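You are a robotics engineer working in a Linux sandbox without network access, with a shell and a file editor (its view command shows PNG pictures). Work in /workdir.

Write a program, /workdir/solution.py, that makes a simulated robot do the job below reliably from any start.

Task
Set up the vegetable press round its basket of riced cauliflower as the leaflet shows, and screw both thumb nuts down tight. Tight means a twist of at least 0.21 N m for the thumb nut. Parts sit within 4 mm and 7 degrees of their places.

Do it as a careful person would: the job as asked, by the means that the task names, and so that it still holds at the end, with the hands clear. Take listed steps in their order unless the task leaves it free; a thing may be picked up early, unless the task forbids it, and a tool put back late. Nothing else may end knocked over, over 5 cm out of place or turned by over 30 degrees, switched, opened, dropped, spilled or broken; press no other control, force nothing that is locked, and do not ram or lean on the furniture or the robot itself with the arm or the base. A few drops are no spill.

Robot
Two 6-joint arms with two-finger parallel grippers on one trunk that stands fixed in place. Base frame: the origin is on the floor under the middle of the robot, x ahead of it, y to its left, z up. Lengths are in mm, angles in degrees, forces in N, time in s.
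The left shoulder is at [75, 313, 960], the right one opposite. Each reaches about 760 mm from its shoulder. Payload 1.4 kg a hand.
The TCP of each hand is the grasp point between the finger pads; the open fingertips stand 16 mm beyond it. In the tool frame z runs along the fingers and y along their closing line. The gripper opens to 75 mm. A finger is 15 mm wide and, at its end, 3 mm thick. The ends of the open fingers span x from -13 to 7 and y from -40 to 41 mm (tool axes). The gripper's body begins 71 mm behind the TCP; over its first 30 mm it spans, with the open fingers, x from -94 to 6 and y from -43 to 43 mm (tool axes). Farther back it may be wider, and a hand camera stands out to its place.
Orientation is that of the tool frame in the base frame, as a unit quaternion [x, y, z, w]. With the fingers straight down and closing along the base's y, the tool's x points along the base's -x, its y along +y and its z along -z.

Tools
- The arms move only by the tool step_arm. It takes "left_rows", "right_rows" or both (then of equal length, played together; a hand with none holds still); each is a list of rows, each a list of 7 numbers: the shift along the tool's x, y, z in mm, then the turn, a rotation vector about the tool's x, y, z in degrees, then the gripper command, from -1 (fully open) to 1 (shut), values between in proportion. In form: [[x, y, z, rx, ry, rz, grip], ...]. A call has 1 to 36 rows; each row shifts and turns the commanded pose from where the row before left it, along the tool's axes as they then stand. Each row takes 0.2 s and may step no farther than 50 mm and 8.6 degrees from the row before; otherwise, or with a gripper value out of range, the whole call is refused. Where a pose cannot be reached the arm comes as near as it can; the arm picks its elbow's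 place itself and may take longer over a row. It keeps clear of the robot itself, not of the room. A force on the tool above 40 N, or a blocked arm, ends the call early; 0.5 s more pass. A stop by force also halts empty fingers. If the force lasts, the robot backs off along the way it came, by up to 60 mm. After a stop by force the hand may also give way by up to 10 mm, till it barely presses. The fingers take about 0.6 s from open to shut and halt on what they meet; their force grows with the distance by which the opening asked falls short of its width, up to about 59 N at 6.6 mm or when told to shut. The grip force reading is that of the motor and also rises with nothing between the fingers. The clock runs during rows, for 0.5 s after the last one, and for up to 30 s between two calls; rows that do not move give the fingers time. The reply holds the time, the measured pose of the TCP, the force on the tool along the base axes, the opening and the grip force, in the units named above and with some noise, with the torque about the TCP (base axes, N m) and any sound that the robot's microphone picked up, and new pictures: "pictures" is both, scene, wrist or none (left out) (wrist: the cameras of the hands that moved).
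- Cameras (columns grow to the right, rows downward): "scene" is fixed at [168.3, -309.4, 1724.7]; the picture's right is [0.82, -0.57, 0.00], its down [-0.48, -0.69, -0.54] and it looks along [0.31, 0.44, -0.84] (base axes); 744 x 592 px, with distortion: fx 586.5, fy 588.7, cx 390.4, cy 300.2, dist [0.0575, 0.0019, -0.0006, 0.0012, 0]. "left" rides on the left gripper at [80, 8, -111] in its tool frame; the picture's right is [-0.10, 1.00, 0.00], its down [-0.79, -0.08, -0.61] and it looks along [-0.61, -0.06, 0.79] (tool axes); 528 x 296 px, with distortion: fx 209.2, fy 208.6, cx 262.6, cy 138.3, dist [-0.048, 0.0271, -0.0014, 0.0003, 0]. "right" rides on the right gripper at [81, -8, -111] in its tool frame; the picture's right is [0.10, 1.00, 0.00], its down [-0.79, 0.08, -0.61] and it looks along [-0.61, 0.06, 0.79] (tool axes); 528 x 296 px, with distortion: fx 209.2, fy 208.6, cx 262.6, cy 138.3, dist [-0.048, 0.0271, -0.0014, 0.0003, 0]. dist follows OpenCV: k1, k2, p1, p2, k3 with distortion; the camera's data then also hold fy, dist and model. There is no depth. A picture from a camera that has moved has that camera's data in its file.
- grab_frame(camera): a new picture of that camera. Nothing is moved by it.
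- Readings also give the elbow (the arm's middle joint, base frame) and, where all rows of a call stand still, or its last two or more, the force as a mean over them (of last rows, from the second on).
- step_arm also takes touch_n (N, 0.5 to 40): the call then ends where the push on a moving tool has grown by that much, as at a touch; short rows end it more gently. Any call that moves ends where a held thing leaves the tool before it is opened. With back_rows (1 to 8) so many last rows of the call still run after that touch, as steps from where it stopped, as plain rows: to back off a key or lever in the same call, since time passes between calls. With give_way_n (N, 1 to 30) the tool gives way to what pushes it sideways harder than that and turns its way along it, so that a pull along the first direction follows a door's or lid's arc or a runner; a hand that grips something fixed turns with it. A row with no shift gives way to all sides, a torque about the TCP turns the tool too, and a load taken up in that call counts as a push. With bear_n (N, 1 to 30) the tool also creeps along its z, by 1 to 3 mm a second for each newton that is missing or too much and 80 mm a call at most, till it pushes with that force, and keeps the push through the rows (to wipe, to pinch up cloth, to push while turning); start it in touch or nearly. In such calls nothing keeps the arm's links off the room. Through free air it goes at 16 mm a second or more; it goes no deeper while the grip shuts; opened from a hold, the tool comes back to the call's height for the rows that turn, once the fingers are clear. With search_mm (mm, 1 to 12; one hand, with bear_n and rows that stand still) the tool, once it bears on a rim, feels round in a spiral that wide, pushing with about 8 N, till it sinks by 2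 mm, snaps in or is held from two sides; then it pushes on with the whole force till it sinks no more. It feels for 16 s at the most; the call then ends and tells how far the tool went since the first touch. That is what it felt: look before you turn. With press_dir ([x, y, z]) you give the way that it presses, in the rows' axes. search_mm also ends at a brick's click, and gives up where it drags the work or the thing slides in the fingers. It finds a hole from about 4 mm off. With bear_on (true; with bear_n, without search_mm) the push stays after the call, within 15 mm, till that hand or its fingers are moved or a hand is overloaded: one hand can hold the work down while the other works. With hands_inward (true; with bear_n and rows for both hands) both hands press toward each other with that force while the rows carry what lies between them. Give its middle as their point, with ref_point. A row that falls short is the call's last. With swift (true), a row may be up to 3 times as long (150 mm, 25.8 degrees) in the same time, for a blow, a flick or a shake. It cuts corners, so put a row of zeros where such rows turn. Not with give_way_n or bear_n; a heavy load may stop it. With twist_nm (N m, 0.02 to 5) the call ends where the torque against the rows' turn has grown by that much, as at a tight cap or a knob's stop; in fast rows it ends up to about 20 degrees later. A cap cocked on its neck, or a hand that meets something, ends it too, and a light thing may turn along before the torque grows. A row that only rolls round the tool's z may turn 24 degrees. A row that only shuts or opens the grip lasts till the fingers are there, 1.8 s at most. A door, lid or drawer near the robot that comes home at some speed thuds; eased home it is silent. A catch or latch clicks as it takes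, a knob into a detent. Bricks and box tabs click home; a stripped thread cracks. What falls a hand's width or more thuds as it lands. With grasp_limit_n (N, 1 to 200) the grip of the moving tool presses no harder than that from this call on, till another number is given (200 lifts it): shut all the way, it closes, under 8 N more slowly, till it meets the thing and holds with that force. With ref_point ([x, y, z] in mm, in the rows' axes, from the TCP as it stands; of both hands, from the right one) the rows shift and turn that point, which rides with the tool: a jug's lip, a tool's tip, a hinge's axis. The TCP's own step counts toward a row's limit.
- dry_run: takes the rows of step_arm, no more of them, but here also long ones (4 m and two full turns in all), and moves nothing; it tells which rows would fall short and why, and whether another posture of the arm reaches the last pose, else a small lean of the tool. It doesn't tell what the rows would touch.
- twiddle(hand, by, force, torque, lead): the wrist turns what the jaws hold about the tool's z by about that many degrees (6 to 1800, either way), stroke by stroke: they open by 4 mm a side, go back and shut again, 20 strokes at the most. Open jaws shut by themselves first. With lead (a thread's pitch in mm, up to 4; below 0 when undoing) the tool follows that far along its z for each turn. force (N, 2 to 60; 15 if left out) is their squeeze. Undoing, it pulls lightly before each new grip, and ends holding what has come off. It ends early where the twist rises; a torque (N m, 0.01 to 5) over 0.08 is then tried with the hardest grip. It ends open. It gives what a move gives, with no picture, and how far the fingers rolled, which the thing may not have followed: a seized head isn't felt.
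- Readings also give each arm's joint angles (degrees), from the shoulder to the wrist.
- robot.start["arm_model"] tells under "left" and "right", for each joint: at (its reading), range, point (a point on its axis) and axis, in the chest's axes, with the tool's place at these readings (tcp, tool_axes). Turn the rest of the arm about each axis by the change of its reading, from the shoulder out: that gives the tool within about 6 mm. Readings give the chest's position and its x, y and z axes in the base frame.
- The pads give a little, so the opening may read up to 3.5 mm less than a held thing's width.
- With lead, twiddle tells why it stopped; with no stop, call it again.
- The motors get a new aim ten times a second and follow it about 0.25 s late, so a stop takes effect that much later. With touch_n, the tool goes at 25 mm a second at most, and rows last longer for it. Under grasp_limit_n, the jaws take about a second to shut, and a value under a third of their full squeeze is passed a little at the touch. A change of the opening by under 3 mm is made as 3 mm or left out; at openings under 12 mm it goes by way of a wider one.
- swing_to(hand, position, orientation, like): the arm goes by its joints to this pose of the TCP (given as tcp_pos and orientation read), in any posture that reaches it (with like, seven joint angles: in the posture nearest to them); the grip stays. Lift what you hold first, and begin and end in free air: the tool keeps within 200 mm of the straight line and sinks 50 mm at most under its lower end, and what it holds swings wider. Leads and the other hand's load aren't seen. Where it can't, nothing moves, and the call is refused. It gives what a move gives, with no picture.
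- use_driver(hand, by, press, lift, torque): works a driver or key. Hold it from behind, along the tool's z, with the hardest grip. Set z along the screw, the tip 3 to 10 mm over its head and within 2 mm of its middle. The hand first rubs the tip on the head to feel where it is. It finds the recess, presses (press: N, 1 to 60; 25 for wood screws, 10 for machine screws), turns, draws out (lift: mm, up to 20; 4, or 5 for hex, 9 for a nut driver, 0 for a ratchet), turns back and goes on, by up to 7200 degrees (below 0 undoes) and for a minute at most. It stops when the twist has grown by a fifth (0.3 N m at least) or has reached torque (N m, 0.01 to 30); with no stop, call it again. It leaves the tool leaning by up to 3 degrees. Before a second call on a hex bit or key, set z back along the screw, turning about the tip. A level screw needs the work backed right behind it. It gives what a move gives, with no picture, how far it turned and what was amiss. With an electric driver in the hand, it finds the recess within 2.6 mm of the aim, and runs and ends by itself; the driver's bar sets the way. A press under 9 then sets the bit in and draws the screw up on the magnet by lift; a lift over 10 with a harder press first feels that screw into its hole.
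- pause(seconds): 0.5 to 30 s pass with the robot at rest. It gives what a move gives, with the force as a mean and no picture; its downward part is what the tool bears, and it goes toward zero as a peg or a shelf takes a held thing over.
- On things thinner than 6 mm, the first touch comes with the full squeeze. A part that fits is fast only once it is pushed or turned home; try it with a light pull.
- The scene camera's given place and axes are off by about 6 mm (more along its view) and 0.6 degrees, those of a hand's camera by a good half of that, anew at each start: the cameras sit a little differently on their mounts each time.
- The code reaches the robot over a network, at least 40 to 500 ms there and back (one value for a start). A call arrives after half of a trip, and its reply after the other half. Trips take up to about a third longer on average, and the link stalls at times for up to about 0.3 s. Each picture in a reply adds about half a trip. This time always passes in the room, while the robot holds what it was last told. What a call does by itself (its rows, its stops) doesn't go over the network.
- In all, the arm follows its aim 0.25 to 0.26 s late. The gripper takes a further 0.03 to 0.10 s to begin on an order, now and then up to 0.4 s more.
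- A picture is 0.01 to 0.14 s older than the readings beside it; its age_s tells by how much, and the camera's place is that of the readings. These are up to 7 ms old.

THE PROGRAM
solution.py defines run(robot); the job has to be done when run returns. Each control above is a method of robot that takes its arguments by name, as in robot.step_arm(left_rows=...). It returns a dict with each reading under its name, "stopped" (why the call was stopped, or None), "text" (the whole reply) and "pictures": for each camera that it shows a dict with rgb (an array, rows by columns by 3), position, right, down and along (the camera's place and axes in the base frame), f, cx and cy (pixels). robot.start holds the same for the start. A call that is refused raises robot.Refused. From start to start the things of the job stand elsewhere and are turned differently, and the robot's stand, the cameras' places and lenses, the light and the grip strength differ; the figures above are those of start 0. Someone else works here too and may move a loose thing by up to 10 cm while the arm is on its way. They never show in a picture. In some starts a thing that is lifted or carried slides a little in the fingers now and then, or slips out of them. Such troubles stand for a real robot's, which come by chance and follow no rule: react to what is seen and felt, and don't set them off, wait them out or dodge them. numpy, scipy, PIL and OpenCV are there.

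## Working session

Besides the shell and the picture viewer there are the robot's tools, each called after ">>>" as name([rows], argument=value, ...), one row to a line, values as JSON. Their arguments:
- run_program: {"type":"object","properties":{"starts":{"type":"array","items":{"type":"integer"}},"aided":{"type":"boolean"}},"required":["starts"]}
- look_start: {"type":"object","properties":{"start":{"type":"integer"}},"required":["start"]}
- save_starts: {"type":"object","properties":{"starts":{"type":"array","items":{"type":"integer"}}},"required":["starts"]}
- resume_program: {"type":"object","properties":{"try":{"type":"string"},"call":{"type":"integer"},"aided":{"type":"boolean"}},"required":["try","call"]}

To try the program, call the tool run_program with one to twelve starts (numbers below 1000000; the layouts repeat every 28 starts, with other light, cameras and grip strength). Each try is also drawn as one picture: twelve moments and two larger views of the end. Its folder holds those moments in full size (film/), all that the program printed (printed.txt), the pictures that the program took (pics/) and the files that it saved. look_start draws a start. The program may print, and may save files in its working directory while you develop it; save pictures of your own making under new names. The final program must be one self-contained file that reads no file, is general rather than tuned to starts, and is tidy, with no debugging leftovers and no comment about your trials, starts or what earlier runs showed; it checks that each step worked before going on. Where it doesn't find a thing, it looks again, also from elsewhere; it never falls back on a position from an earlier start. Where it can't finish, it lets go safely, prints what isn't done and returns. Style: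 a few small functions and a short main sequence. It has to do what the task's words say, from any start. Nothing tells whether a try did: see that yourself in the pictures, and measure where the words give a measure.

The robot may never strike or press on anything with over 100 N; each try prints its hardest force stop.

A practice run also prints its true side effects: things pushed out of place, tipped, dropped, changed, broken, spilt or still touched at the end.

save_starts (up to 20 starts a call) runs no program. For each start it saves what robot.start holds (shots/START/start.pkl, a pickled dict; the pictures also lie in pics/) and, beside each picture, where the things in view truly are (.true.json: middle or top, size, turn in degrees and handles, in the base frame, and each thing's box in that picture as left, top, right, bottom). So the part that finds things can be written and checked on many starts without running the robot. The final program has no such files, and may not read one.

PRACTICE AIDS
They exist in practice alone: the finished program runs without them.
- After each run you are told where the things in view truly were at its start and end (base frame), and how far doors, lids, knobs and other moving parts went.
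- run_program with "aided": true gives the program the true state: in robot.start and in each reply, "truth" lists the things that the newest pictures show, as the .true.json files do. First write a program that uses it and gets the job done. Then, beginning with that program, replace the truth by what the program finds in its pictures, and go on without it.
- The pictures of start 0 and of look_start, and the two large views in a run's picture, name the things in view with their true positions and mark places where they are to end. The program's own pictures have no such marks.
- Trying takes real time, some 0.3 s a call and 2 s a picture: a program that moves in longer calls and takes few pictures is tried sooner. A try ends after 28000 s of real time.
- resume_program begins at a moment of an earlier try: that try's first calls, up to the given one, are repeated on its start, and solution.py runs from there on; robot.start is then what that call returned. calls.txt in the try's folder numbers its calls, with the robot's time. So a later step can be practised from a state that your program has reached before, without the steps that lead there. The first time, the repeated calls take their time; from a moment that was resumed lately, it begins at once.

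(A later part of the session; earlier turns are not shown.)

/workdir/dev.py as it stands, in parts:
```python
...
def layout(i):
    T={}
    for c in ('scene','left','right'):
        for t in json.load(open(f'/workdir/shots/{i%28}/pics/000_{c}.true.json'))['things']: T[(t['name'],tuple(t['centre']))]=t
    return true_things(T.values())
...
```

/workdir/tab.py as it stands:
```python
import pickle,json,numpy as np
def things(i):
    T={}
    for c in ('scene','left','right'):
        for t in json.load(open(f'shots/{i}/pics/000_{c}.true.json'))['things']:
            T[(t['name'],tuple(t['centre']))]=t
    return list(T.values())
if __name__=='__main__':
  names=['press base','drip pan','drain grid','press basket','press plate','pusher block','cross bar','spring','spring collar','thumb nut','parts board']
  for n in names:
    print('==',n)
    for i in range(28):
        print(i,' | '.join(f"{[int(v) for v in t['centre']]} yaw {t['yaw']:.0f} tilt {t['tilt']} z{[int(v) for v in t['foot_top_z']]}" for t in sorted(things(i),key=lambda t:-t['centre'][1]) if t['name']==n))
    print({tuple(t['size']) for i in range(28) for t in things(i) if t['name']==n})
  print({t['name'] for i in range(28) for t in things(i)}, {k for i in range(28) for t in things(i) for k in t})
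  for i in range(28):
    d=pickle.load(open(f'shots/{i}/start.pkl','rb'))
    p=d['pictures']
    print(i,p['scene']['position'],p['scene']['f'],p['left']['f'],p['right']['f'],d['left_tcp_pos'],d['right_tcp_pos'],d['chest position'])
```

```bash
cd /workdir && cat src/b_arm.py
```

```text
# ---------------------------------------------------------------- the arms

UPPER, FORE, BEND, WRIST, HAND, ASIDE = 264, 252.3, 13.75, 73.8, 166.2, 43.9
LIMITS = np.array([[-148, 173], [-88, 118], [32, 165], [-88, 88], [2, 178], [-118, 118]])
LINK_WEIGHTS = [(11.8, 0, 132), (8.8, 0, 126), (7.8, 0, 50), (7.8, -35, -95)]  # N, at this x and z
SOFTNESS, SLACK = np.array([0, .06, .02, .5, .9, 0]), np.array([.11, .3, .04, .04, .1, 0])  # per N m; either way
OPEN = 75
# Sections of a finger in tool axes: z, thickness, x of its back edge. Its front edge is straight.
BLADE = np.array([[15.8, 2.4, -4.7], [8, 3.9, -12.2], [0, 5.3, -18.7], [-10, 7, -25], [-20, 11, -31.5],
                  [-30, 15.2, -38], [-40, 19.4, -46], [-56, 24, -93]])
FRONT = 6.6
PAD = frame(1, 0, 12)
# Balls (x, y, z, radius) that cover the upper arm, the forearm, the wrist and the hand.
LINK_BALLS = [
    [[0, 0, z, 55] for z in (130, 200, 264)],
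    [[0, 0, z, 50] for z in (70, 130, 190, 252)],
    [[0, 0, 74, 45], [-40, 0, 74, 42], [-72, 0, 74, 42]],
    [[x, y, -84, 22] for x in (-80, -56, -32, -8) for y in (-30, 0, 30)] + [[-44, 0, z, 38] for z in (-115, -145)]
    + [[x, 0, -120, 13] for x in (0, 15, 30, 45, 60, 72)] + [[91, y, -124, 23] for y in (-6, 6)],
]


def links(side, joints):
    """Poses of the upper arm, the forearm, the wrist and the tool."""
    swing, shoulder, elbow, bend, tip, roll = np.moveaxis(joints, -1, 0)
    upper = frame(60, side * 300, 960, yaw=-side * swing) @ frame(20, pitch=shoulder)
    fore = upper @ frame(z=UPPER, pitch=elbow - BEND)
    wrist = fore @ frame(z=FORE, pitch=bend + BEND)
    hand = wrist @ frame(z=WRIST, roll=side * (90 - tip)) @ frame(yaw=-side * roll)
    return upper, fore, wrist, hand @ frame(ASIDE, 0, HAND)


def solve_joints(side, tool):
    """Joint angles for a tool pose."""
    wrist = (tool @ [-ASIDE, 0, -HAND, 1])[..., :3] - [60, side * 300, 960]
    axes = frame(yaw=-heading(wrist)) @ tool
    pitch = np.arctan2(axes[..., 0, 2], axes[..., 2, 2]) % (2 * np.pi)
    out = np.hypot(wrist[..., 0], wrist[..., 1]) - 20 - WRIST * np.sin(pitch)
    up = wrist[..., 2] - WRIST * np.cos(pitch)
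    elbow = np.arccos(np.clip((out ** 2 + up ** 2 - UPPER ** 2 - FORE ** 2) / (2 * UPPER * FORE), -1, 1))
    shoulder = np.arctan2(out, up) - np.arctan2(FORE * np.sin(elbow), UPPER + FORE * np.cos(elbow))
    angles = [-side * np.radians(heading(wrist)), shoulder, elbow, pitch - shoulder - elbow,
              side * np.arcsin(np.clip(axes[..., 1, 2], -1, 1)), -side * np.arctan2(axes[..., 1, 0], axes[..., 1, 1])]
    return np.degrees(np.stack(angles, -1)) + [0, 0, BEND, -BEND, 90, 0]


def finger_balls(width):
    balls = []
    for z, thickness, back in BLADE:
        radius = thickness / 2
        for x in np.linspace(FRONT - radius, back + radius, int((FRONT - back) / (4 + radius)) + 1):
            balls += [[x, side * (width / 2 + radius), min(z, BLADE[0, 0] - radius), radius * 1.15] for side in (1, -1)]
    return np.array(balls)


def camera_pose(picture):
    return rigid(Rotation.from_matrix(np.c_[picture['right'], picture['down'], picture['along']]).as_matrix(), picture['position'])


def sag(side, joints):
    """How far the arm's weight turns each joint beyond its reading."""
    frames = links(side, joints[..., None, :] + np.eye(7, 6))
    energy = sum(weight * (pose @ [x, 0, z, 1])[..., 2] for pose, (weight, x, z) in zip(frames, LINK_WEIGHTS))
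    torque = np.degrees(energy[..., 6:] - energy[..., :6]) / 1000
    return torque * SOFTNESS + np.tanh(torque * 20) * SLACK


class Arm:
    """One arm: where its tool truly is, where it can go, and how it gets there."""

    def __init__(self, robot, name):
        self.robot, self.name, self.side = robot, name, 1 if name == 'left' else -1
        self.reply, self.opening, self.root = robot.start, OPEN, frame(60, self.side * 300, 960)
        self.read_mount = inv(self.read_pose) @ camera_pose(robot.start['pictures'][name])
        self.errors = np.zeros(18)  # of the joints' zeros, the root's pose and the camera's mount
        self.lag = np.zeros(6)
        self.load = self.hold = None

    def reading(self, key):
        return np.array(self.reply[f'{self.name}_{key}'])

    @property
    def read_pose(self):
        return rigid(Rotation.from_quat(self.reading('orientation')).as_matrix(), self.reading('tcp_pos'))

    @property
    def joints(self):
        joints = solve_joints(self.side, self.read_pose)
        return joints + sag(self.side, joints) + self.lag

    @property
    def pose(self):
        return self.tool_pose(self.joints)

    @property
    def mount(self):
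        return stepped(self.read_mount, self.errors[..., 12:])

    @property
    def root_error(self):
        return stepped(self.root, self.errors[..., 6:12]) @ inv(self.root)

    def tool_pose(self, joints):
        return self.root_error @ links(self.side, joints + self.errors[..., :6])[-1]

    def read_joints(self, poses):
        return solve_joints(self.side, inv(self.root_error) @ poses) - self.errors[:6]

    def spare(self, poses):
        """Degrees left to the nearest joint limit; below 0 the pose is out of reach."""
        joints = self.read_joints(poses)
        return np.minimum(joints - LIMITS[:, 0], LIMITS[:, 1] - joints).min(-1)

    def balls(self, poses, width):
        """Middles and radii of the balls that cover the arm at these tool poses."""
        frames = links(self.side, solve_joints(self.side, poses))[:3] + (poses, poses)
        groups = [np.array(group) for group in LINK_BALLS] + [finger_balls(width)]
        middles = [carry(pose, group[:, :3]) for pose, group in zip(frames, groups)]
        return np.concatenate(middles, -2), np.vstack(groups)[:, 3]

    def distance(self, points):
        middles, radii = self.balls(self.pose, self.opening)
        return (cdist(points.reshape(-1, 3), middles) - radii).min(1).reshape(points.shape[:-1]) - 15

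    def gap(self, poses, obstacles, width, load=None):
        """The least gap between the arm (with the points of its load) and anything else at each pose."""
        least = 6 * self.spare(poses)
        within = least > -6
        if within.any():
            middles, radii = self.balls(poses[within], width)
            if load is not None:
                middles = np.concatenate([middles, carry(poses[within], load)], 1)
                radii = np.r_[radii, np.zeros(len(load))]
            nearest = middles[..., 2] - TABLE
            for obstacle in obstacles:
                nearest = np.minimum(nearest, obstacle.distance(middles))
            least[within] = np.minimum(least[within], (nearest - radii).min(1))
        return least

    def route(self, goal, obstacles):
        """Poses to pass through on a free way to the goal; what is held stays as upright as it is."""
        start, rng = self.pose, np.random.default_rng(0)
        load = carry(self.hold, self.load.skin()) if self.load else None
        ends = np.array([start, goal])
        end_gaps = self.gap(ends, obstacles, self.opening, load)

        def free(poses):
            from_ends = cdist(poses[:, :3, 3], ends[:, :3, 3])
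            wanted = np.minimum(end_gaps - 1 + from_ends / 5, 15).min(1).clip(-5, None)
            return self.gap(poses, obstacles, self.opening, load) >= wanted

        if free(line(start, goal, 10, 3)).all():
            return [goal]
        for count in (150, 600, 2000):
            share = rng.uniform(-.5, 1.5, (count, 1)).clip(0, 1)
            stops = stepped(start, share * step_between(start, goal))
            scale = rng.uniform(0, 1, count)
            stops = stops if self.load else stops @ frame(pitch=scale * rng.normal(0, 25, count))
            stops[:, :3, :3] = (frame(yaw=scale * rng.normal(0, 30, count)) @ stops)[:, :3, :3]
            stops[:, :3, 3] += scale[:, None] * rng.normal([-40, 0, 130], [100, 100, 100], (count, 3))
            stops = np.concatenate([ends, stops[free(stops)][:150]])
            spots = np.c_[stops[:, :3, 3], 100 * stops[:, :3, :3].reshape(-1, 9)]
            costs, known = cdist(spots, spots) + 60, set()
            for _ in range(400):
                lengths, before = dijkstra(costs, indices=0, return_predecessors=True)
                if np.isinf(lengths[1]):
                    break
                way = [1]
                while way[0]:
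                    way.insert(0, before[way[0]])
                for a, b in set(zip(way, way[1:])) - known:
                    if not free(line(stops[a], stops[b], 10, 3)).all():
                        costs[a, b] = costs[b, a] = np.inf
                        break
                    known.add((a, b))
                else:
                    return list(stops[way[1:]])
        raise Failed(f'no free way for the {self.name} arm')

    def play(self, steps, **options):
        """Runs rows of shifts and turns at the present opening; returns why they stopped early, if they did."""
        rows = [[*map(float, step), 1 - 2 * float(self.opening) / OPEN] for step in steps]
        for first in range(0, len(rows), 36):
            before = self.joints[0]
            self.reply = self.robot.step_arm(**{f'{self.name}_rows': rows[first:first + 36]}, **options)
            self.lag[0] = np.clip(self.lag[0] + before - self.joints[0], -SLACK[0], SLACK[0])
            if self.reply['stopped']:
                return self.reply['stopped']

    def follow(self, stops, pace=30, **options):
        """Moves in straight lines through the stops."""
        poses = [self.pose]
        for stop in stops:
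            poses += list(line(poses[-1], stop, pace, 7)[1:])
        joints = self.read_joints(np.array(poses))
        poses = links(self.side, joints - sag(self.side, joints))[-1]
        return self.play(step_between(poses[:-1], poses[1:]), **options)

    def settle(self, goal, within=1.0):
        """Corrects for the joints' friction until the tool is that near to the goal."""
        for _ in range(6):
            miss = step_between(self.pose, goal)
            if norm(miss[:3]) < within and norm(miss[3:]) < 1.5 * within:
                break
            self.follow([goal])

    def travel(self, goal, obstacles):
        if self.follow(self.route(goal, obstacles)):
            raise Failed(f'the {self.name} arm met something')

    def set_opening(self, opening, **options):
        self.opening = opening
        self.play([np.zeros(6)], **options)
        return float(self.reading('width'))

    def look(self):
        self.play(np.zeros((1, 6)), pictures='wrist')
        return View(self, self.reply['pictures'][self.name])
```

```bash
cd /workdir && cat src/c_sight.py
```

```text
# ---------------------------------------------------------------- matching shapes to pictures

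def hidden(shape, points, eye):
    """Which points the solids hide from the eye, all in the shape's frame."""
    rays = eye - points + 1e-6
    covered = np.zeros(points.shape[:-1], bool)

    def between(axis, low, high):
        a, b = (low + .15 - points[..., axis]) / rays[..., axis], (high - .15 - points[..., axis]) / rays[..., axis]
        return np.minimum(a, b), np.maximum(a, b)

    def within(x, radius):
        start, square = points[..., :2] - [x, 0], (rays[..., :2] ** 2).sum(-1)
        middle = -(start * rays[..., :2]).sum(-1) / square
        half = np.sqrt(np.maximum(middle ** 2 - ((start ** 2).sum(-1) - radius ** 2) / square, 0))
        return middle - half, middle + half

    for solid in shape:
        if isinstance(solid, Box):
            spans, bore = [between(0, -solid.half_x, solid.half_x), between(1, -solid.half_y, solid.half_y)], (9, 9)
        else:
            spans, bore = [within(solid.x, solid.radius - .15)], within(solid.x, solid.bore + .15)
        enter, leave = np.swapaxes(spans + [between(2, solid.low, solid.high)], 0, 1)
        enter, leave = enter.max(0).clip(0), leave.min(0).clip(None, 1)
        covered |= (leave > enter) & ((bore[0] > enter) | (bore[1] < leave))
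    return covered


def straight(a, b, spacing):
    """Points along an edge, each followed by the edge's direction."""
    a, b = np.array(a, float), np.array(b, float)
    count = 1 + int(norm(b - a) / spacing)
    return np.c_[a + np.outer((np.arange(count) + .5) / count, b - a), np.tile((b - a) / norm(b - a), (count, 1))]


def circle(x, radius, z, spacing):
    around = np.linspace(0, 2 * np.pi, max(10, int(2 * np.pi * radius / spacing)), False)
    cos, sin = np.cos(around), np.sin(around)
    return np.stack([x + radius * cos, radius * sin, 0 * cos + z, -sin, cos, 0 * cos], 1)


def outline(shape, eye, spacing):
    """The edges of a shape that the eye can see."""
    edges = []
    for solid in shape:
        levels = solid.low, solid.high
        if isinstance(solid, Box):
            posts = np.array([[1, 1], [-1, 1], [-1, -1], [1, -1]]) * solid[:2]
            edges += [straight([*a, z], [*b, z], spacing) for a, b in zip(posts, np.roll(posts, 1, 0)) for z in levels]
        else:
            towards = eye[:2] - [solid.x, 0]
            sides = np.radians(heading(towards)) + np.array([1, -1]) * np.arccos(min(1, solid.radius / norm(towards)))
            posts = np.c_[solid.x + solid.radius * np.cos(sides), solid.radius * np.sin(sides)]
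            edges += [circle(solid.x, radius, z, spacing) for radius in (solid.radius, solid.bore) if radius for z in levels]
        edges += [straight([*post, solid.low], [*post, solid.high], spacing) for post in posts]
    edges = np.vstack(edges)
    return edges[~hidden(shape, edges[:, :3], eye)]


def finger_outline(width):
    edges = []
    for side in (1, -1):
        outer = [[FRONT, side * (width / 2 + thickness), z] for z, thickness, _ in BLADE[:-1]]
        inner = [[back, side * width / 2, z] for z, _, back in BLADE[:-1]]
        chain = outer[::-1] + [[FRONT, side * width / 2, BLADE[0, 0]]] + inner
        edges += [straight(a, b, 2) for a, b in zip(chain, chain[1:])]
    return np.vstack(edges)


def sample(image, pixels, method=cv2.INTER_LINEAR):
    grid = pixels.reshape(-1, pixels.shape[-2], 2).astype(np.float32)
    values = [cv2.remap(image, part, None, method) for part in np.array_split(grid, 1 + len(grid) // 30000)]
    return np.concatenate(values).reshape(pixels.shape[:-1] + image.shape[2:])


class View:
    """A picture from a hand's camera, with the arm's readings at that moment."""

    def __init__(self, arm, picture):
        self.arm, self.picture, self.width = arm, picture, float(arm.reading('width'))
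        self.joints = arm.joints
        self.lab = cv2.cvtColor(picture['rgb'][:204].astype(np.float32) / 255, cv2.COLOR_RGB2Lab)
        self.clear = np.zeros(self.lab.shape[:2], np.uint8)
        self.clear[2:-2, 2:-2] = 1
        for side in (1, -1):
            hull = np.array([[x, side * (self.width / 2 + y), z + 2] for z, thickness, back in BLADE
                             for x in (FRONT + 1, back) for y in (-2, thickness + 3)])
            cv2.fillConvexPoly(self.clear, cv2.convexHull(self.project(carry(inv(arm.mount), hull)).astype(np.int32)), 0)
        smooth = cv2.GaussianBlur(self.lab * np.float32([1, 1.5, 1.5]), (0, 0), .7) / 32
        dx, dy = cv2.Scharr(smooth, -1, 1, 0), cv2.Scharr(smooth, -1, 0, 1)
        xx, xy, yy = (dx * dx).sum(-1), 2 * (dx * dy).sum(-1), (dy * dy).sum(-1)
        peak = cv2.dilate(xx + yy, np.ones((5, 5))) + 3 * np.median(xx + yy) + 2
        self.tensor, self.field, self.fields = np.dstack([xx, xy, yy]), np.dstack([(xx - yy) / peak, xy / peak]), {}

    @property
    def camera(self):
        return self.arm.tool_pose(self.joints) @ self.arm.mount

    def project(self, points):
        """Pixels of points that are given in the camera's frame."""
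        lens = self.picture
        k1, k2, p1, p2 = lens['dist'][:4]
        depth = points[..., 2].clip(5)
        x, y = points[..., 0] / depth, points[..., 1] / depth
        square = x * x + y * y
        scale = 1 + square * (k1 + k2 * square) + 2 * (p1 * y + p2 * x)
        return np.stack([lens['f'] * (x * scale + p2 * square) + lens['cx'], lens['fy'] * (y * scale + p1 * square) + lens['cy']], -1)

    def trace(self, pose, edges):
        """Pixels and normals of the edges of something at that pose in the camera's frame."""
        pixels = self.project(carry(pose, edges[:, :3]))
        along = self.project(carry(pose, edges[:, :3] + edges[:, 3:] / 2)) - pixels + 1e-9
        return pixels, along[..., ::-1] * [1, -1] / norm(along, axis=-1, keepdims=True)

    def support(self, pose, edges, blur):
        """How plainly the picture shows each edge, give or take the blur: 1 at best, 0 by chance."""
        if blur not in self.fields:
            self.fields = {blur: cv2.GaussianBlur(self.field, (0, 0), blur) * np.hypot(1, blur / .9, dtype=np.float32)}
        pixels, normals = self.trace(pose.astype(np.float32), edges.astype(np.float32))
        field, x, y = sample(self.fields[blur], pixels), normals[..., 0], normals[..., 1]
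        return (field[..., 0] * (x * x - y * y) + field[..., 1] * 2 * x * y).clip(-.5, 1)

    def nearest_edges(self, pixels, normals, reach):
        """How far along each normal the likeliest edge lies, and how much to trust it."""
        shifts, (x, y) = np.arange(-reach - 1, reach + 1.1, .25), normals.T
        tensors = sample(self.tensor, pixels[:, None] + shifts[:, None] * normals[:, None])
        profile = np.sqrt(abs((tensors * np.c_[x * x, x * y, y * y][:, None]).sum(-1)))
        profile = cv2.GaussianBlur(profile, (9, 1), 1.6)
        before, here, after = profile[:, :-2], profile[:, 1:-1], profile[:, 2:]
        merit = (here > before) * (here >= after) * here / (here + 4) * np.exp(-1.4 * (shifts[1:-1] / reach) ** 2)
        best = np.arange(len(pixels)), merit.argmax(1)
        before, here, after = before[best], here[best], after[best]
        fraction = ((before - after) / (before - 2 * here + after - 1e-6)).clip(-1, 1)
        return shifts[best[1] + 1] + fraction / 8, (merit[best] > 0) * here ** 2 / (here ** 2 + 9)

    def edges(self, shape, pose, spacing=3):
        """The visible edges of a shape at that pose in the camera's frame."""
        edges = outline(shape, inv(pose)[:3, 3], spacing)
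        return edges[sample(self.clear, self.project(carry(pose, edges[:, :3]))) > 0]


def climb(score, middle, spread, blurs, count=300):
    """Random search for the values with the best score, which narrows as the blur shrinks."""
    rng, scatter = np.random.default_rng(0), np.diag(np.square(spread))
    for blur in blurs:
        trials = rng.multivariate_normal(middle, scatter, count)
        best = trials[np.argsort(-score(trials, blur))[:count // 15]]
        middle, scatter = best.mean(0), .75 * (best - middle).T @ (best - middle) / len(best) + .15 * scatter
    return middle


def fit(sightings, poses_for, values, spread, reaches):
    """Adjusts values until the sighted edges lie on edges of the pictures.

    A sighting is a view and a function that gives the edges for a pose; poses_for(values) gives each
    sighting's pose in its camera's frame. The spread tells how far from zero each value may be expected.
    """
    values, prior = np.array(values, float), np.diag(np.asarray(spread, float) ** -2)
    for reach in reaches:
        poses = poses_for(values)
        slopes = np.stack([step_between(poses, poses_for(values + nudge)) * 100 for nudge in np.eye(len(values)) / 100], -1)
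        rows = [np.zeros((0, len(values) + 2))]
        for (view, edges_for), pose, slope in zip(sightings, poses, slopes):
            edges = edges_for(pose)
            if len(edges):
                pixels, normals = view.trace(pose, edges)
                moved = view.project(carry(stepped(pose, np.eye(6) / 100), edges[:, :3])) - pixels
                rows.append(np.column_stack([(100 * moved * normals).sum(-1).T @ slope, *view.nearest_edges(pixels, normals, reach)]))
        rows, change = np.vstack(rows), 0 * values
        effect, misses, trust = rows[:, :-2], rows[:, -2], rows[:, -1]
        for _ in range(5):
            weighted = effect.T * trust / (1 + ((misses - effect @ change) / (.3 * reach)) ** 2)
            change = np.linalg.solve(weighted @ effect + prior, weighted @ misses - prior @ values)
        values += change
    return values


def match(views, shape, poses, blur, spacing):
    """How well the views bear out the shape at each of these poses, which differ little from the first."""
    total, count = np.zeros(len(poses)), 8
    for view in views:
        seen = inv(view.camera) @ poses
        edges = view.edges(shape, seen[0], spacing)
        if len(edges):
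            total, count = total + view.support(seen, edges, blur).sum(1), count + len(edges)
    return total / count


def colours(views, points):
    """Lightness, a and b of the points in each view, and whether that view shows them."""
    pixels = [view.project(carry(inv(view.camera), points)) for view in views]
    lab = np.array([sample(view.lab, spots) for view, spots in zip(views, pixels)])
    return *np.moveaxis(lab, -1, 0), np.array([sample(view.clear, spots) for view, spots in zip(views, pixels)])


def table_grid(spacing, height):
    x, y = np.mgrid[100:860:spacing, -720:760:spacing]
    return np.dstack([x, y, 0 * x + height]).astype(float)


def coloured_slab(views, name, has_colour):
    """The rough pose of the slab whose top best covers a patch of its colour."""
    slab = SHAPES[name][0]
    grid = table_grid(8, TABLE + slab.high)
    light, a, b, shown = colours(views, grid)
    votes = (shown * (has_colour(grid, light, a, b) - .3)).sum(0) / (shown.sum(0) + .5)
    yaws, around = np.arange(-90, 90, 4), np.dstack([*np.mgrid[-240:241:8, -240:241:8], np.zeros((61, 61))])
    masks = [(abs(carry(frame(yaw=-yaw), around)[..., :2]) < slab[:2]).all(-1) for yaw in yaws]
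    scores = np.array([cv2.filter2D(votes, -1, mask / mask.sum(), borderType=cv2.BORDER_CONSTANT) for mask in masks])
    if scores.max() < .08:
        raise Failed(f'the {name} is not to be seen')
    turn, row, column = np.unravel_index(scores.argmax(), scores.shape)
    return Thing(name, frame(*grid[row, column, :2], TABLE, yaw=yaws[turn]))


# ---------------------------------------------------------------- calibration

ERROR_SPREAD = np.array([.7, 1, 1, 2.5, 2.5, 2, 10, 5, 3, .5, 1, .01, 3, 3, 5, .25, .25, .25])


def slid(pose, values):
    """The pose, slid and turned on the table."""
    return frame(*pose[:3, 3]) @ frame(values[..., 0], values[..., 1], yaw=values[..., 2]) @ frame(*-pose[:3, 3]) @ pose


def calibrate_mount(arm, views):
    """Finds where the camera sits from where the fingers appear."""
    shifts = np.stack(combos(np.arange(-10, 11), np.arange(-10, 11), np.arange(-15, 16, 3), 0, 0, 0), 1)
    tools = inv(stepped(arm.read_mount, shifts))
    scores = sum(view.support(tools, finger_outline(view.width)[::3], 1).mean(1) for view in views)
    arm.errors[12:] = shifts[scores.argmax()]


def calibrate_roughly(arm, views, base):
    """Searches for the arm's errors and the base's pose that explain the views; returns that pose."""
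    mount, edges = arm.errors[12:], [outline(base.shape, (inv(base.pose) @ view.camera)[:3, 3], 25) for view in views]

    def score(trials, blur):
        arm.errors = np.c_[trials[:, :6], np.zeros((len(trials), 6)), np.tile(mount, (len(trials), 1))]
        poses = slid(base.pose, trials[:, 6:])
        return np.mean([view.support(inv(view.camera) @ poses, some, blur).mean(1) for view, some in zip(views, edges)], 0)

    best = climb(score, np.zeros(9), np.r_[ERROR_SPREAD[:6], 15, 15, 5], np.repeat([9, 6, 4, 3, 2, 1], 4), 900)
    print(arm.name, best, score(best[None], 1))
    arm.errors = np.r_[best[:6], np.zeros(6), mount]
    return slid(base.pose, best[6:])


def calibrate(arms, views, landmarks, reaches):
    """Fits the arms' errors and the landmarks' places on the table to all the views."""
    starts = [landmark.pose for landmark in landmarks]
    views = [view for arm in arms for view in views if view.arm is arm]

    def poses_for(values):
        cameras = []
        for arm, errors in zip(arms, values[:36].reshape(2, 18)):
            arm.errors = errors.copy()
            cameras += list(inv(arm.tool_pose(np.array([view.joints for view in views if view.arm is arm])) @ arm.mount))
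        for landmark, start, slide in zip(landmarks, starts, values[36:].reshape(-1, 3)):
            landmark.pose = slid(start, slide)
        tools = {arm: inv(arm.mount) for arm in arms}
        return np.concatenate([cameras @ landmark.pose for landmark in landmarks] + [[tools[view.arm] for view in views]])

    sightings = [(view, partial(view.edges, landmark.shape, spacing=6)) for landmark in landmarks for view in views]
    sightings += [(view, lambda pose, edges=finger_outline(view.width)[::3]: edges) for view in views]
    values = np.concatenate([arm.errors for arm in arms] + [np.zeros(3 * len(landmarks))])
    poses_for(fit(sightings, poses_for, values, np.r_[ERROR_SPREAD, ERROR_SPREAD, [50, 50, 20] * len(landmarks)] / 5, reaches))
```

```bash
cd /workdir && cat dev.py; echo ------; cat mk.sh; echo -----; cat rec.py; echo -----; cat xdev.py; echo -----; cat x4.py; echo ------; cat c5.py
```

```text
import os; os.environ["OMP_NUM_THREADS"]=os.environ["OPENBLAS_NUM_THREADS"]="1"
import glob,pickle,json,time,sys
for _f in sorted(glob.glob('/workdir/src/*.py')): exec(compile(open(_f).read(),_f,'exec'))
np.set_printoptions(suppress=True,linewidth=200,precision=2)
NAMES={'press base':'base','press basket':'basket','spring collar':'collar','parts board':'board','press leaflet':'leaflet'}
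def true_things(lst):
    out=[]
    for t in lst:
        n=NAMES.get(t['name'],t['name'])
        T=frame(*t['centre'],yaw=t['yaw'],pitch=t['tilt'])@frame(z=-t['size'][2]/2)
        if n=='board': T=T@frame(yaw=90)
        if n=='leaflet': T=frame(*t['centre'][:2],740,yaw=t['yaw']+90)@frame(-92,pitch=25)
        if n in('base','board'): T[2,3]=740
        elif t['tilt']==0: T[2,3]=t['foot_top_z'][0]
        th=Thing(n,T);th.raw=t;out.append(th)
    return out
def layout(i):
    T={}
    for c in ('scene','left','right'):
        for t in json.load(open(f'/workdir/shots/{i%28}/pics/000_{c}.true.json'))['things']: T[(t['name'],tuple(t['centre']))]=t
    return true_things(T.values())
class Fake:
    def __init__(s,i): s.start=pickle.load(open(f'/workdir/shots/{i}/start.pkl','rb'))
def load(run):
    p=glob.glob(f'/workdir/runs/{run}/log.pkl') or glob.glob(f'/workdir/runs/{run}*/log.pkl')
    L=pickle.load(open(p[0],'rb'))
    for n,k,o,t in L:
        if isinstance(o,dict) and o.get('pictures'):
            for c,p in o['pictures'].items(): p['rgb']=cv2.imdecode(p['rgb'],1)
    return L
def pics(L):
    out=[];last=L[0][2]
    for i,(n,k,o,t) in enumerate(L):
        if isinstance(o,dict) and 'left_tcp_pos' in o: last=o
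        if isinstance(o,dict) and o.get('pictures'):
            for c,p in o['pictures'].items(): out.append(dict(p,cam=c,state=last,i=i,truth=o.get('truth')))
    return out
def mosaic(ims,cols,name,scale=1,labels=None):
    ims=[cv2.resize(np.ascontiguousarray(i),None,fx=scale,fy=scale,interpolation=cv2.INTER_CUBIC if scale>=1 else cv2.INTER_AREA) for i in ims]
    h=max(i.shape[0] for i in ims);w=max(i.shape[1] for i in ims)
    rows=-(-len(ims)//cols); M=np.zeros((rows*h,cols*w,3),np.uint8)
    for k,i in enumerate(ims):
        if labels is not None:
            cv2.putText(i,str(labels[k]),(3,13),0,.45,(0,0,0),3,cv2.LINE_AA);cv2.putText(i,str(labels[k]),(3,13),0,.45,(255,255,0),1,cv2.LINE_AA)
        M[k//cols*h:k//cols*h+i.shape[0],k%cols*w:k%cols*w+i.shape[1]]=i
    cv2.imwrite('/workdir/v/'+name+'.png',M[:,:,::-1])
def overlay(v,items,centre=None,half=None,s=3):
    """items: (pose in camera, edges)"""
    if centre is None: u=np.zeros(2,int);size=(528*s,210*s)
    else: u=np.round(centre).astype(int)-half;size=(int(2*half*s),)*2
    im=cv2.warpAffine(v.picture['rgb'],np.array([[s,0,-u[0]*s],[0,s,-u[1]*s]],float),size,flags=cv2.INTER_CUBIC)
    for k,(P,E) in enumerate(items):
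        for q in v.project(carry(P,E[:,:3])):
            if abs(q).max()<2000: cv2.circle(im,tuple(np.round((q-u)*s*16).astype(int).tolist()),12,[(0,255,255),(255,0,255),(255,255,0)][k%3],-1,cv2.LINE_AA,4)
    return im
cv2.setNumThreads(1)
class Log:
    def __init__(s,run):
        s.L=load(run);s.start=s.L[0][2];s.P=[p for p in pics(s.L)[3:] if p['cam']!='scene'];s.arms={h:Arm(s,h) for h in('left','right')};s.n=int(run.split('start')[1])
        lag={h:0 for h in s.arms};q={h:a.joints[0] for h,a in s.arms.items()};s.lag=[]
        for n,k,o,t in s.L:
            if 'left_tcp_pos' in o:
                for h,a in s.arms.items():
                    if h+'_rows' in k: a.reply=o;j=solve_joints(a.side,a.read_pose)[0];lag[h]=np.clip(lag[h]+q[h]-j,-SLACK[0],SLACK[0]);q[h]=j
            s.lag.append(dict(lag))
    def view(s,p):
        a=s.arms[p['cam']];a.reply=p['state'];a.lag[0]=s.lag[p['i']][p['cam']];return View(a,p)
def runs(p): return sorted([os.path.basename(d) for d in glob.glob(f'/workdir/runs/{p}_*') if os.path.exists(d+'/log.pkl')])
------
#!/bin/bash
( echo 'import os; os.environ["OMP_NUM_THREADS"]=os.environ["OPENBLAS_NUM_THREADS"]="1"'; cat src/*.py rec.py xdev.py "$@" ) > solution.py
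-----
import pickle, time as _time, cv2 as _cv2
class Rec:
    def __init__(s, robot):
        s.r=robot; s.start=robot.start; s.Refused=robot.Refused; s.log=[('start',{},s._pack(robot.start),_time.time())]; s.calls=0
    def _pack(s,o):
        if not isinstance(o,dict): return o
        o=dict(o)
        if o.get('pictures'):
            o['pictures']={c:{**p,'rgb':_cv2.imencode('.png',p['rgb'])[1]} for c,p in o['pictures'].items()}
        return o
    def __getattr__(s,n):
        f=getattr(s.r,n)
        def g(**k):
            o=f(**k); s.calls+=1; s.log.append((n,k,s._pack(o),_time.time())); return o
        return g
    def note(s,**k): s.log.append(('note',k,{},_time.time()))
    def save(s): pickle.dump(s.log,open('log.pkl','wb'))
-----
import pickle, time
np.set_printoptions(suppress=True,linewidth=200,precision=2)
NAMES={'press base':'base','press basket':'basket','spring collar':'collar','parts board':'board','press leaflet':'leaflet'}
def true_things(lst):
    out=[]
    for t in lst:
        n=NAMES.get(t['name'],t['name'])
        T=frame(*t['centre'],yaw=t['yaw'],pitch=t['tilt'])@frame(z=-t['size'][2]/2)
        if n=='board': T=T@frame(yaw=90)
        if n=='leaflet': T=frame(*t['centre'][:2],740,yaw=t['yaw']+90)@frame(-92,pitch=25)
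        if n in('base','board'): T[2,3]=740
        elif t['tilt']==0: T[2,3]=t['foot_top_z'][0]
        th=Thing(n,T);th.raw=t;out.append(th)
    return out
def layout(i):
    import json
    T={}
    for c in ('scene','left','right'):
        for t in json.load(open(f'/workdir/shots/{i%28}/pics/000_{c}.true.json'))['things']: T[(t['name'],tuple(t['centre']))]=t
    return true_things(T.values())
def say(a,t=''):
    o=a.reply
    print(f'[{a.robot.calls}]',t,a.name[0],a.pose[:3,3].round(1),o[a.name+'_wrist_force'],o[a.name+'_wrist_torque'],o[a.name+'_width'],o[a.name+'_gripper_force'],o['stopped'] or '',[l for l in o['text'].split('\n') if l and not l.startswith(('left','right','chest','time'))] or '')
def run(robot):
    r=Rec(robot)
    try: main(r)
    finally: r.save()
-----
FIRST=[(280,300,0,22),(290,280,-40,25),(330,210,-70,35),(300,130,-15,25),(260,170,20,28)]
def main(r):
    print(time.time()%1000)
    arms=[Arm(r,'left'),Arm(r,'right')]
    P={a:[frame(x,a.side*y,1060,pitch=180-t,yaw=a.side*w) for x,y,w,t in FIRST] for a in arms}
    for a in arms: print(a.follow([frame(*a.pose[:2,3],1060,pitch=155),P[a][0]]),end=' ')
    for a in arms:
        for T in P[a][::-1]:
            s=a.follow([T]);a.look()
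            if s: print(s)
    r.grab_frame(camera='scene')
------
from dev import *
ims=[]
for r in runs('007')[int(sys.argv[1])::2]:
    t=time.time();g=Log(r);V=[g.view(p) for p in g.P];arms=list(g.arms.values());tr=layout(g.n)
    base=coloured_slab(V,'base',lambda X,l,a,b:(a-.9*b>4)&(a>10))
    print(r,base.pose[:2,3],heading(base.pose[:3,0]),tr[0].pose[:2,3],heading(tr[0].pose[:3,0]))
    ps=[]
    for a in arms:
        vs=[v for v in V if v.arm is a];calibrate_mount(a,vs);ps.append(calibrate_roughly(a,vs,base))
    base.pose=stepped(ps[0],step_between(*ps)/2)
    for a,p in zip(arms,ps): a.errors[6:12]=step_between(a.root,base.pose@inv(p)@a.root)
    V=[g.view(p) for p in g.P]
    calibrate(arms,V,[base],(3,3,2,2,1.5,1.5))
    for a in arms: print('  ',a.errors,np.concatenate([match([v],base.shape,base.pose[None],.5,6) for v in V if v.arm is a]))
    print('  ',base.pose[:2,3],heading(base.pose[:3,0]),time.time()-t)
    B=[]
    for s in (1,-1):
        bd=coloured_slab(V,'board',lambda X,l,a,b:(a<-1)&(a+.6*b<6)&(s*(X[...,1]-base.pose[1,3])>0))
        p0=bd.pose;x=climb(lambda x,bl:match(V,bd.shape,slid(p0,x),bl,20),np.zeros(3),[15,15,4],[6,6,4,4,2,2,1,1]);bd.pose=slid(p0,x)
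        print('   board',x,bd.pose[:2,3],heading(bd.pose[:3,0]).round(1),match(V,bd.shape,bd.pose[None],1,20),[(t.pose[:2,3],t.raw['yaw']+90) for t in tr if t.name=='board' and s*(t.pose[1,3]-base.pose[1,3])>0]);B.append(bd)
    X=table_grid(4,748);l,a,b,sh=colours(V,X);m=(sh*((a<-1)&(a+.6*b<6))).sum(0)/(sh.sum(0)+.5);ims.append(np.dstack([m[::-1,::-1]*255]*3).astype(np.uint8))
    lf=[t for t in tr if t.name=='leaflet']
    if lf:
        p0=frame(*lf[0].raw['centre'][:2],740,yaw=lf[0].raw['yaw']+90);p0[:2,3]+=base.pose[:2,3]-tr[0].pose[:2,3]
        best=[]
        for pitch in range(16,36,2):
            sh=[Box(.5,210,0,265/np.cos(np.radians(pitch)))];p1=p0@frame(-92,pitch=pitch)
            x=climb(lambda x,bl:match(V,sh,slid(p1,x),bl,30),np.zeros(3),[8,8,2],[4,2,2,1,1],150);best.append((match(V,sh,slid(p1,x)[None],1,30)[0].round(2),pitch,x))
        print('   leaflet',sorted(best,key=lambda b:-b[0])[:2])
mosaic(ims,3,'ab'[int(sys.argv[1])])
```

View /workdir/start0/pics/000_scene.png

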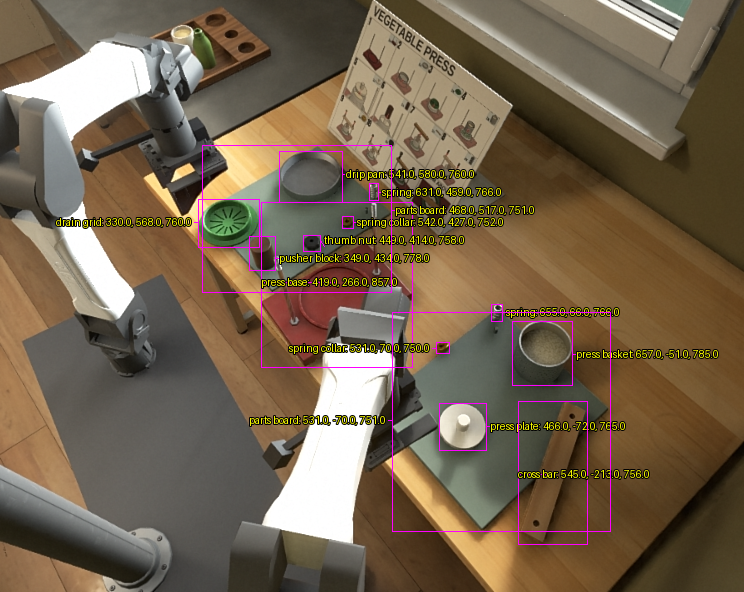

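```bash
cd /workdir && python3 tab.py | head -120; ls runs; ls v | head -50
```

```text
== press base
0 [419, 266, 857] yaw -178 tilt 0 z[740, 975]
1 [387, 136, 857] yaw -163 tilt 0 z[740, 975]
2 [451, 33, 857] yaw -88 tilt 0 z[740, 975]
3 [438, 98, 857] yaw 154 tilt 0 z[740, 975]
4 [442, 77, 857] yaw -159 tilt 0 z[740, 975]
5 [362, -34, 857] yaw -94 tilt 0 z[740, 975]
6 [391, 107, 857] yaw -81 tilt 0 z[740, 975]
7 [404, 186, 857] yaw 28 tilt 0 z[740, 975]
8 [399, 101, 857] yaw -165 tilt 0 z[740, 975]
9 [391, 120, 857] yaw -173 tilt 0 z[740, 975]
10 [328, 186, 857] yaw 167 tilt 0 z[740, 975]
11 [431, 91, 857] yaw -78 tilt 0 z[740, 975]
12 [339, -4, 857] yaw 173 tilt 0 z[740, 975]
13 [426, 58, 857] yaw -167 tilt 0 z[740, 975]
14 [472, 165, 857] yaw 7 tilt 0 z[740, 975]
15 [316, 176, 857] yaw -1 tilt 0 z[740, 975]
16 [467, -149, 857] yaw 152 tilt 0 z[740, 975]
17 [500, 121, 857] yaw 159 tilt 0 z[740, 975]
18 [457, 143, 857] yaw -89 tilt 0 z[740, 975]
19 [441, 68, 857] yaw 4 tilt 0 z[740, 975]
20 [350, 100, 857] yaw -153 tilt 0 z[740, 975]
21 [446, 108, 857] yaw 14 tilt 0 z[740, 975]
22 [376, 152, 857] yaw -87 tilt 0 z[740, 975]
23 [466, 148, 857] yaw -176 tilt 0 z[740, 975]
24 [434, 165, 857] yaw -91 tilt 0 z[740, 975]
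25 [433, 54, 857] yaw -94 tilt 0 z[740, 975]
26 [411, 99, 857] yaw 9 tilt 0 z[740, 975]
27 [402, 58, 857] yaw -85 tilt 0 z[740, 975]
{(250.0, 160.0, 235.0)}
== drip pan
0 [541, 580, 760] yaw -84 tilt 0 z[748, 772]
1 [418, 478, 760] yaw -83 tilt 0 z[748, 772]
2 [502, 382, 760] yaw -88 tilt 0 z[748, 772]
3 [530, 450, 760] yaw -93 tilt 0 z[748, 772]
4 [541, 431, 760] yaw -86 tilt 0 z[748, 772]
5 [447, 318, 760] yaw -92 tilt 0 z[748, 772]
6 [426, 460, 760] yaw -87 tilt 0 z[748, 772]
7 [431, 552, 760] yaw -84 tilt 0 z[748, 772]
8 [526, 430, 760] yaw -96 tilt 0 z[748, 772]
9 [500, 450, 760] yaw -95 tilt 0 z[748, 772]
10 [391, 536, 760] yaw -85 tilt 0 z[748, 772]
11 [473, 450, 760] yaw -83 tilt 0 z[748, 772]
12 [429, 366, 760] yaw -90 tilt 0 z[748, 772]
13 [505, 391, 760] yaw -92 tilt 0 z[748, 772]
14 [528, 492, 760] yaw -90 tilt 0 z[748, 772]
15 [452, 538, 760] yaw -88 tilt 0 z[748, 772]
16 [730, 68, 760] yaw -128 tilt 0 z[748, 772]
17 [616, 442, 760] yaw -96 tilt 0 z[748, 772]
18 [508, 493, 760] yaw -89 tilt 0 z[748, 772]
19 [498, 437, 760] yaw -87 tilt 0 z[748, 772]
20 [441, 448, 760] yaw -90 tilt 0 z[748, 772]
21 [509, 453, 760] yaw -88 tilt 0 z[748, 772]
22 [413, 510, 760] yaw -85 tilt 0 z[748, 772]
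23 [585, 457, 760] yaw -94 tilt 0 z[748, 772]
24 [496, 514, 760] yaw -91 tilt 0 z[748, 772]
25 [531, 410, 760] yaw -96 tilt 0 z[748, 772]
26 [517, 433, 760] yaw -89 tilt 0 z[748, 772]
27 [451, 418, 760] yaw -87 tilt 0 z[748, 772]
{(136.0, 136.0, 24.0)}
== drain grid
0 [330, 568, 760] yaw 170 tilt 0 z[748, 772]
1 [197, 507, 760] yaw 146 tilt 0 z[748, 772]
2 [298, 433, 760] yaw -144 tilt 0 z[748, 772]
3 [357, 532, 760] yaw -63 tilt 0 z[748, 772]
4 [325, 455, 760] yaw 107 tilt 0 z[748, 772]
5 [251, 399, 760] yaw -36 tilt 0 z[748, 772]
6 [215, 468, 760] yaw 38 tilt 0 z[748, 772]
7 [230, 567, 760] yaw -50 tilt 0 z[748, 772]
8 [324, 460, 760] yaw -167 tilt 0 z[748, 772]
9 [304, 496, 760] yaw 85 tilt 0 z[748, 772]
10 [181, 504, 760] yaw -116 tilt 0 z[748, 772]
11 [271, 442, 760] yaw -1 tilt 0 z[748, 772]
12 [226, 453, 759] yaw 65 tilt 7 z[737, 781]
13 [298, 484, 760] yaw 87 tilt 7 z[740, 779]
14 [333, 552, 760] yaw -23 tilt 0 z[748, 772]
15 [254, 551, 760] yaw 94 tilt 0 z[748, 772]
16 [601, 170, 760] yaw -128 tilt 0 z[748, 772]
17 [409, 486, 760] yaw 157 tilt 0 z[748, 772]
18 [323, 529, 760] yaw 22 tilt 0 z[748, 772]
19 [306, 436, 760] yaw -26 tilt 0 z[748, 772]
20 [276, 448, 760] yaw -90 tilt 0 z[748, 772]
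21 [309, 542, 759] yaw -11 tilt 6 z[739, 779]
22 [249, 495, 760] yaw -85 tilt 0 z[748, 772]
23 [374, 452, 760] yaw -107 tilt 0 z[748, 772]
24 [278, 555, 760] yaw 102 tilt 0 z[748, 772]
25 [353, 511, 760] yaw 18 tilt 8 z[737, 783]
26 [303, 461, 760] yaw -155 tilt 0 z[748, 772]
27 [256, 501, 759] yaw -122 tilt 6 z[737, 780]
{(125.0, 125.0, 24.0)}
== press basket
0 [657, -51, 785] yaw 66 tilt 0 z[748, 822]
1 [521, -193, 785] yaw -73 tilt 0 z[748, 822]
2 [525, -257, 785] yaw -88 tilt 0 z[748, 822]
3 [638, -182, 777] yaw -145 tilt 0 z[740, 814]
4 [676, -193, 783] yaw -58 tilt 8 z[737, 829]
5 [577, -295, 777] yaw 143 tilt 0 z[740, 814]
6 [611, -138, 777] yaw -46 tilt 0 z[740, 814]
7 [613, -77, 782] yaw -77 tilt 7 z[739, 825]
8 [459, -207, 785] yaw -94 tilt 0 z[748, 822]
9 [528, -185, 785] yaw 43 tilt 0 z[748, 822]
10 [500, -183, 785] yaw 128 tilt 0 z[748, 822]
11 [561, -183, 785] yaw -85 tilt 0 z[748, 822]
12 [613, -231, 777] yaw 119 tilt 0 z[740, 814]
13 [543, -263, 785] yaw -1 tilt 0 z[748, 822]
14 [617, -139, 785] yaw -79 tilt 0 z[748, 822]
15 [576, -124, 782] yaw -166 tilt 7 z[739, 825]
16 [344, -484, 785] yaw 176 tilt 0 z[748, 822]
17 [627, -231, 785] yaw 168 tilt 0 z[748, 822]
18 [643, -66, 777] yaw 39 tilt 0 z[740, 814]
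19 [601, -185, 785] yaw 12 tilt 0 z[748, 822]
20 [625, -139, 777] yaw -177 tilt 0 z[740, 814]
21 [612, -188, 784] yaw 109 tilt 10 z[738, 831]
22 [537, -92, 785] yaw -147 tilt 0 z[748, 822]
23 [551, -182, 785] yaw -94 tilt 0 z[748, 822]
24 [493, -145, 785] yaw -128 tilt 0 z[748, 822]
25 [495, -237, 785] yaw -122 tilt 0 z[748, 822]
26 [589, -254, 785] yaw 100 tilt 0 z[748, 822]
27 [562, -211, 785] yaw 117 tilt 0 z[748, 822]
{(90.0, 90.0, 74.0)}
003_start22
004_start13
005_start13
006_start13
006_start2
006_start20
006_start7
007_start112
007_start113
007_start115
007_start117
007_start118
007_start119
007_start122
007_start125
007_start127
007_start128
007_start130
007_start136
a.png
b.png
c13.png
c2.png
c20.png
c7.png
cal13.pkl
cal_all.pkl
leaf0.png
leaf18.png
m0.png
m12.png
m18.png
m24.png
m6.png
s0.png
w.pngTraceback (most recent call last):
  File "/workdir/tab.py", line 13, in <module>
    print(i,' | '.join(f"{[int(v) for v in t['centre']]} yaw {t['yaw']:.0f} tilt {t['tilt']} z{[int(v) for v in t['foot_top_z']]}" for t in sorted(things(i),key=lambda t:-t['centre'][1]) if t['name']==n))
    ~~~~~^^^^^^^^^^^^^^^^^^^^^^^^^^^^^^^^^^^^^^^^^^^^^^^^^^^^^^^^^^^^^^^^^^^^^^^^^^^^^^^^^^^^^^^^^^^^^^^^^^^^^^^^^^^^^^^^^^^^^^^^^^^^^^^^^^^^^^^^^^^^^^^^^^^^^^^^^^^^^^^^^^^^^^^^^^^^^^^^^^^^^^^^^^^^^^^^^^^
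BrokenPipeError: [Errno 32] Broken pipe
```

```bash
cd /workdir && python3 - <<'E'
from dev import *
for i in range(28):
    L=layout(i)
    s=f'{i:2d} '
    for n in ('press plate','pusher block','cross bar','spring','collar','thumb nut'):
        s+=n.split()[-1][:3]+':'
        for t in sorted([t for t in L if t.name==n],key=lambda t:-t.raw['centre'][1]):
            c=t.raw['centre'];s+=f"{c[0]:.0f},{c[1]:.0f},{c[2]-740:.0f}"+(f"/y{t.raw['yaw']:.0f}" if n=='cross bar' else '')+(f"/T{t.raw['tilt']}" if t.raw['tilt'] else '')+' '
    print(s)
print(layout(0)[0].raw)
print([t.raw for t in layout(0) if t.name=='thumb nut'])
E
cat start0/pics/000_scene.json | head -30; ls runs/007_start112; cat runs/007_start112/printed.txt | head
```

```text
 0 pla:466,-72,25 blo:349,434,38 bar:545,-213,16/y-150/T6 spr:631,459,26 655,66,26 col:542,427,12 531,70,10/T33 nut:449,414,18 376,60,14/T46 
 1 pla:351,-166,25 blo:247,306,38 bar:383,-334,15/y-88/T3 spr:459,305,26 642,-45,18 col:394,299,12 435,-22,10/T34 nut:327,311,18 269,-48,18 
 2 pla:375,-262,25 blo:310,261,38 bar:492,-413,16/y-43/T4 spr:575,260,26 606,-225,18 col:447,204,12 483,-164,12 nut:396,224,18 410,-142,18 
 3 pla:353,-182,25 blo:316,395,38 bar:432,-315,17/y-89 spr:546,271,26 602,-70,18 col:487,297,12 305,-58,12 nut:442,238,16/T90 352,-69,18 
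 4 pla:438,-217,25 blo:373,296,38 bar:568,-347,17/y-82 spr:552,306,26 678,-56,18 col:387,225,10/T33 415,-109,12 nut:441,269,18 483,-87,18 
 5 pla:274,-315,25 blo:416,188,38 bar:294,-445,17/y9 spr:478,208,26 428,-233,26 col:432,120,9/T25 277,-199,12 nut:330,168,18 213,-158,16/T90 
 6 pla:315,-186,25 blo:197,312,38 bar:467,-354,14/y163/T5 spr:468,277,26 463,-206,26 col:413,294,12 432,-86,12 nut:357,303,18 361,-74,18 
 7 pla:363,-96,25 blo:281,405,38 bar:391,-251,15/y31/T5 spr:536,427,18 531,-142,26 col:202,371,9/T27 438,17,12 nut:393,330,16/T90 310,-8,18 
 8 pla:310,-196,25 blo:338,324,38 bar:396,-337,17/y-36 spr:545,308,26 627,-167,18 col:475,279,12 427,-109,12 nut:421,258,18 314,-106,18 
 9 pla:310,-178,25 blo:269,327,38 bar:310,-354,15/y76/T3 spr:522,323,26 482,-66,26 col:452,298,12 413,-50,10/T29 nut:378,304,18 214,-54,11/T3 
10 pla:304,-137,25 blo:215,370,38 bar:293,-235,17/y-3 spr:447,357,26 620,-47,18 col:388,385,12 297,-13,12 nut:309,349,18 215,-15,18 
11 pla:412,-197,25 blo:302,279,38 bar:446,-324,17/y166 spr:580,318,18 656,-101,18 col:446,284,12 512,-64,12 nut:382,283,18 373,-95,18 
12 pla:289,-280,25 blo:239,217,38 bar:311,-449,15/y-30/T4 spr:522,233,18 463,-314,26 col:413,202,12 408,-136,8/T20 nut:319,211,18 246,-167,18 
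13 pla:332,-242,25 blo:294,323,38 bar:418,-408,14/y6/T8 spr:503,268,26 589,-173,8/T90 col:468,218,12 257,-114,12 nut:388,241,18 405,-100,14/T46 
14 pla:400,-147,25 blo:340,374,38 bar:447,-309,15/y-35/T4 spr:587,331,26 544,-26,26 col:476,331,12 342,-32,12 nut:419,337,18 401,-45,18 
15 pla:325,-119,25 blo:232,390,38 bar:392,-222,17/y1 spr:481,407,26 573,-9,8/T90 col:413,353,12 330,16,10/T38 nut:366,358,18 234,-7,18 
16 pla:221,-346,25 blo:471,109,38 bar:179,-536,13/y133/T14 spr:656,-50,26 444,-324,18 col:612,-67,12 320,-303,12 nut:560,2,18 264,-221,18 
17 pla:418,-179,25 blo:411,314,38 bar:431,-344,15/y-41/T5 spr:667,309,26 577,-123,26 col:578,263,12 424,-82,12 nut:497,254,14/T46 317,-44,10 
18 pla:370,-148,25 blo:325,407,38 bar:596,-321,9/y30 spr:561,276,8/T90 565,-162,26 col:489,294,9/T23 459,-27,12 nut:406,282,16/T90 409,-25,18 
19 pla:401,-215,25 blo:316,278,38 bar:407,-348,17/y168 spr:566,223,8/T90 578,-71,26 col:427,237,9/T28 459,-113,12 nut:379,258,18 395,-75,14/T46 
20 pla:295,-192,25 blo:241,334,38 bar:359,-297,17/y0 spr:447,304,26 545,-60,8/T90 col:406,293,12 316,-53,9/T25 nut:244,270,18 242,-92,18 
21 pla:382,-190,25 blo:285,312,38 bar:539,-325,17/y178 spr:569,343,26 633,-97,18 col:463,302,12 426,-91,12 nut:403,295,18 320,-99,18 
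22 pla:327,-141,25 blo:238,343,38 bar:445,-239,17/y-163 spr:453,303,8/T90 524,36,18 col:392,353,12 428,-36,12 nut:174,322,14/T46 247,-32,18 
23 pla:401,-172,25 blo:356,323,38 bar:473,-295,17/y170 spr:597,329,26 670,-241,18 col:541,305,12 517,-84,12 nut:453,303,18 348,-16,16/T90 
24 pla:339,-124,25 blo:265,435,38 bar:323,-273,15/y-175/T12 spr:587,317,18 590,-8,18 col:462,332,12 427,-12,12 nut:318,358,18 375,27,16/T90 
25 pla:318,-211,25 blo:306,372,38 bar:331,-361,16/y162/T9 spr:616,284,8/T90 580,-112,18 col:494,257,12 302,-85,12 nut:400,223,14/T47 247,-106,18 
26 pla:383,-209,25 blo:330,280,38 bar:413,-357,15/y-3/T14 spr:538,323,26 543,-81,26 col:485,278,12 398,-70,9/T23 nut:395,262,18 340,-81,18 
27 pla:344,-229,25 blo:259,352,38 bar:439,-328,17/y4 spr:533,288,26 518,-124,26 col:425,261,12 248,-94,9/T22 nut:252,198,14/T46 319,-135,18 
{'name': 'press base', 'centre': [419.0, 266.0, 857.0], 'size': [250.0, 160.0, 235.0], 'yaw': -178.0, 'tilt': 0, 'foot_top_z': [740.0, 975.0], 'box': [362, 71, 568, 290]}
[{'name': 'thumb nut', 'centre': [449.0, 414.0, 758.0], 'size': [31.0, 31.0, 21.0], 'yaw': -84.0, 'tilt': 0, 'foot_top_z': [748.0, 769.0], 'box': [472, 147, 497, 162]}, {'name': 'thumb nut', 'centre': [376.0, 60.0, 754.0], 'size': [31.0, 31.0, 21.0], 'yaw': 141.0, 'tilt': 46, 'foot_top_z': [731.0, 777.0], 'box': [318, 102, 336, 121]}]
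{"position": [168.3, -309.4, 1724.7], "right": [0.8221, -0.5694, 0.0], "down": [-0.4796, -0.6924, -0.5391], "along": [0.307, 0.4432, -0.8423], "f": 586.5, "cx": 390.4, "cy": 300.2, "fy": 588.7, "dist": [0.0575, 0.0019, -0.0006, 0.0012, 0], "model": "radial", "age_s": 0.103}calls.txt
film
film.png
log.pkl
pics
printed.txt
solution.py
367.7819962501526
None None 
```

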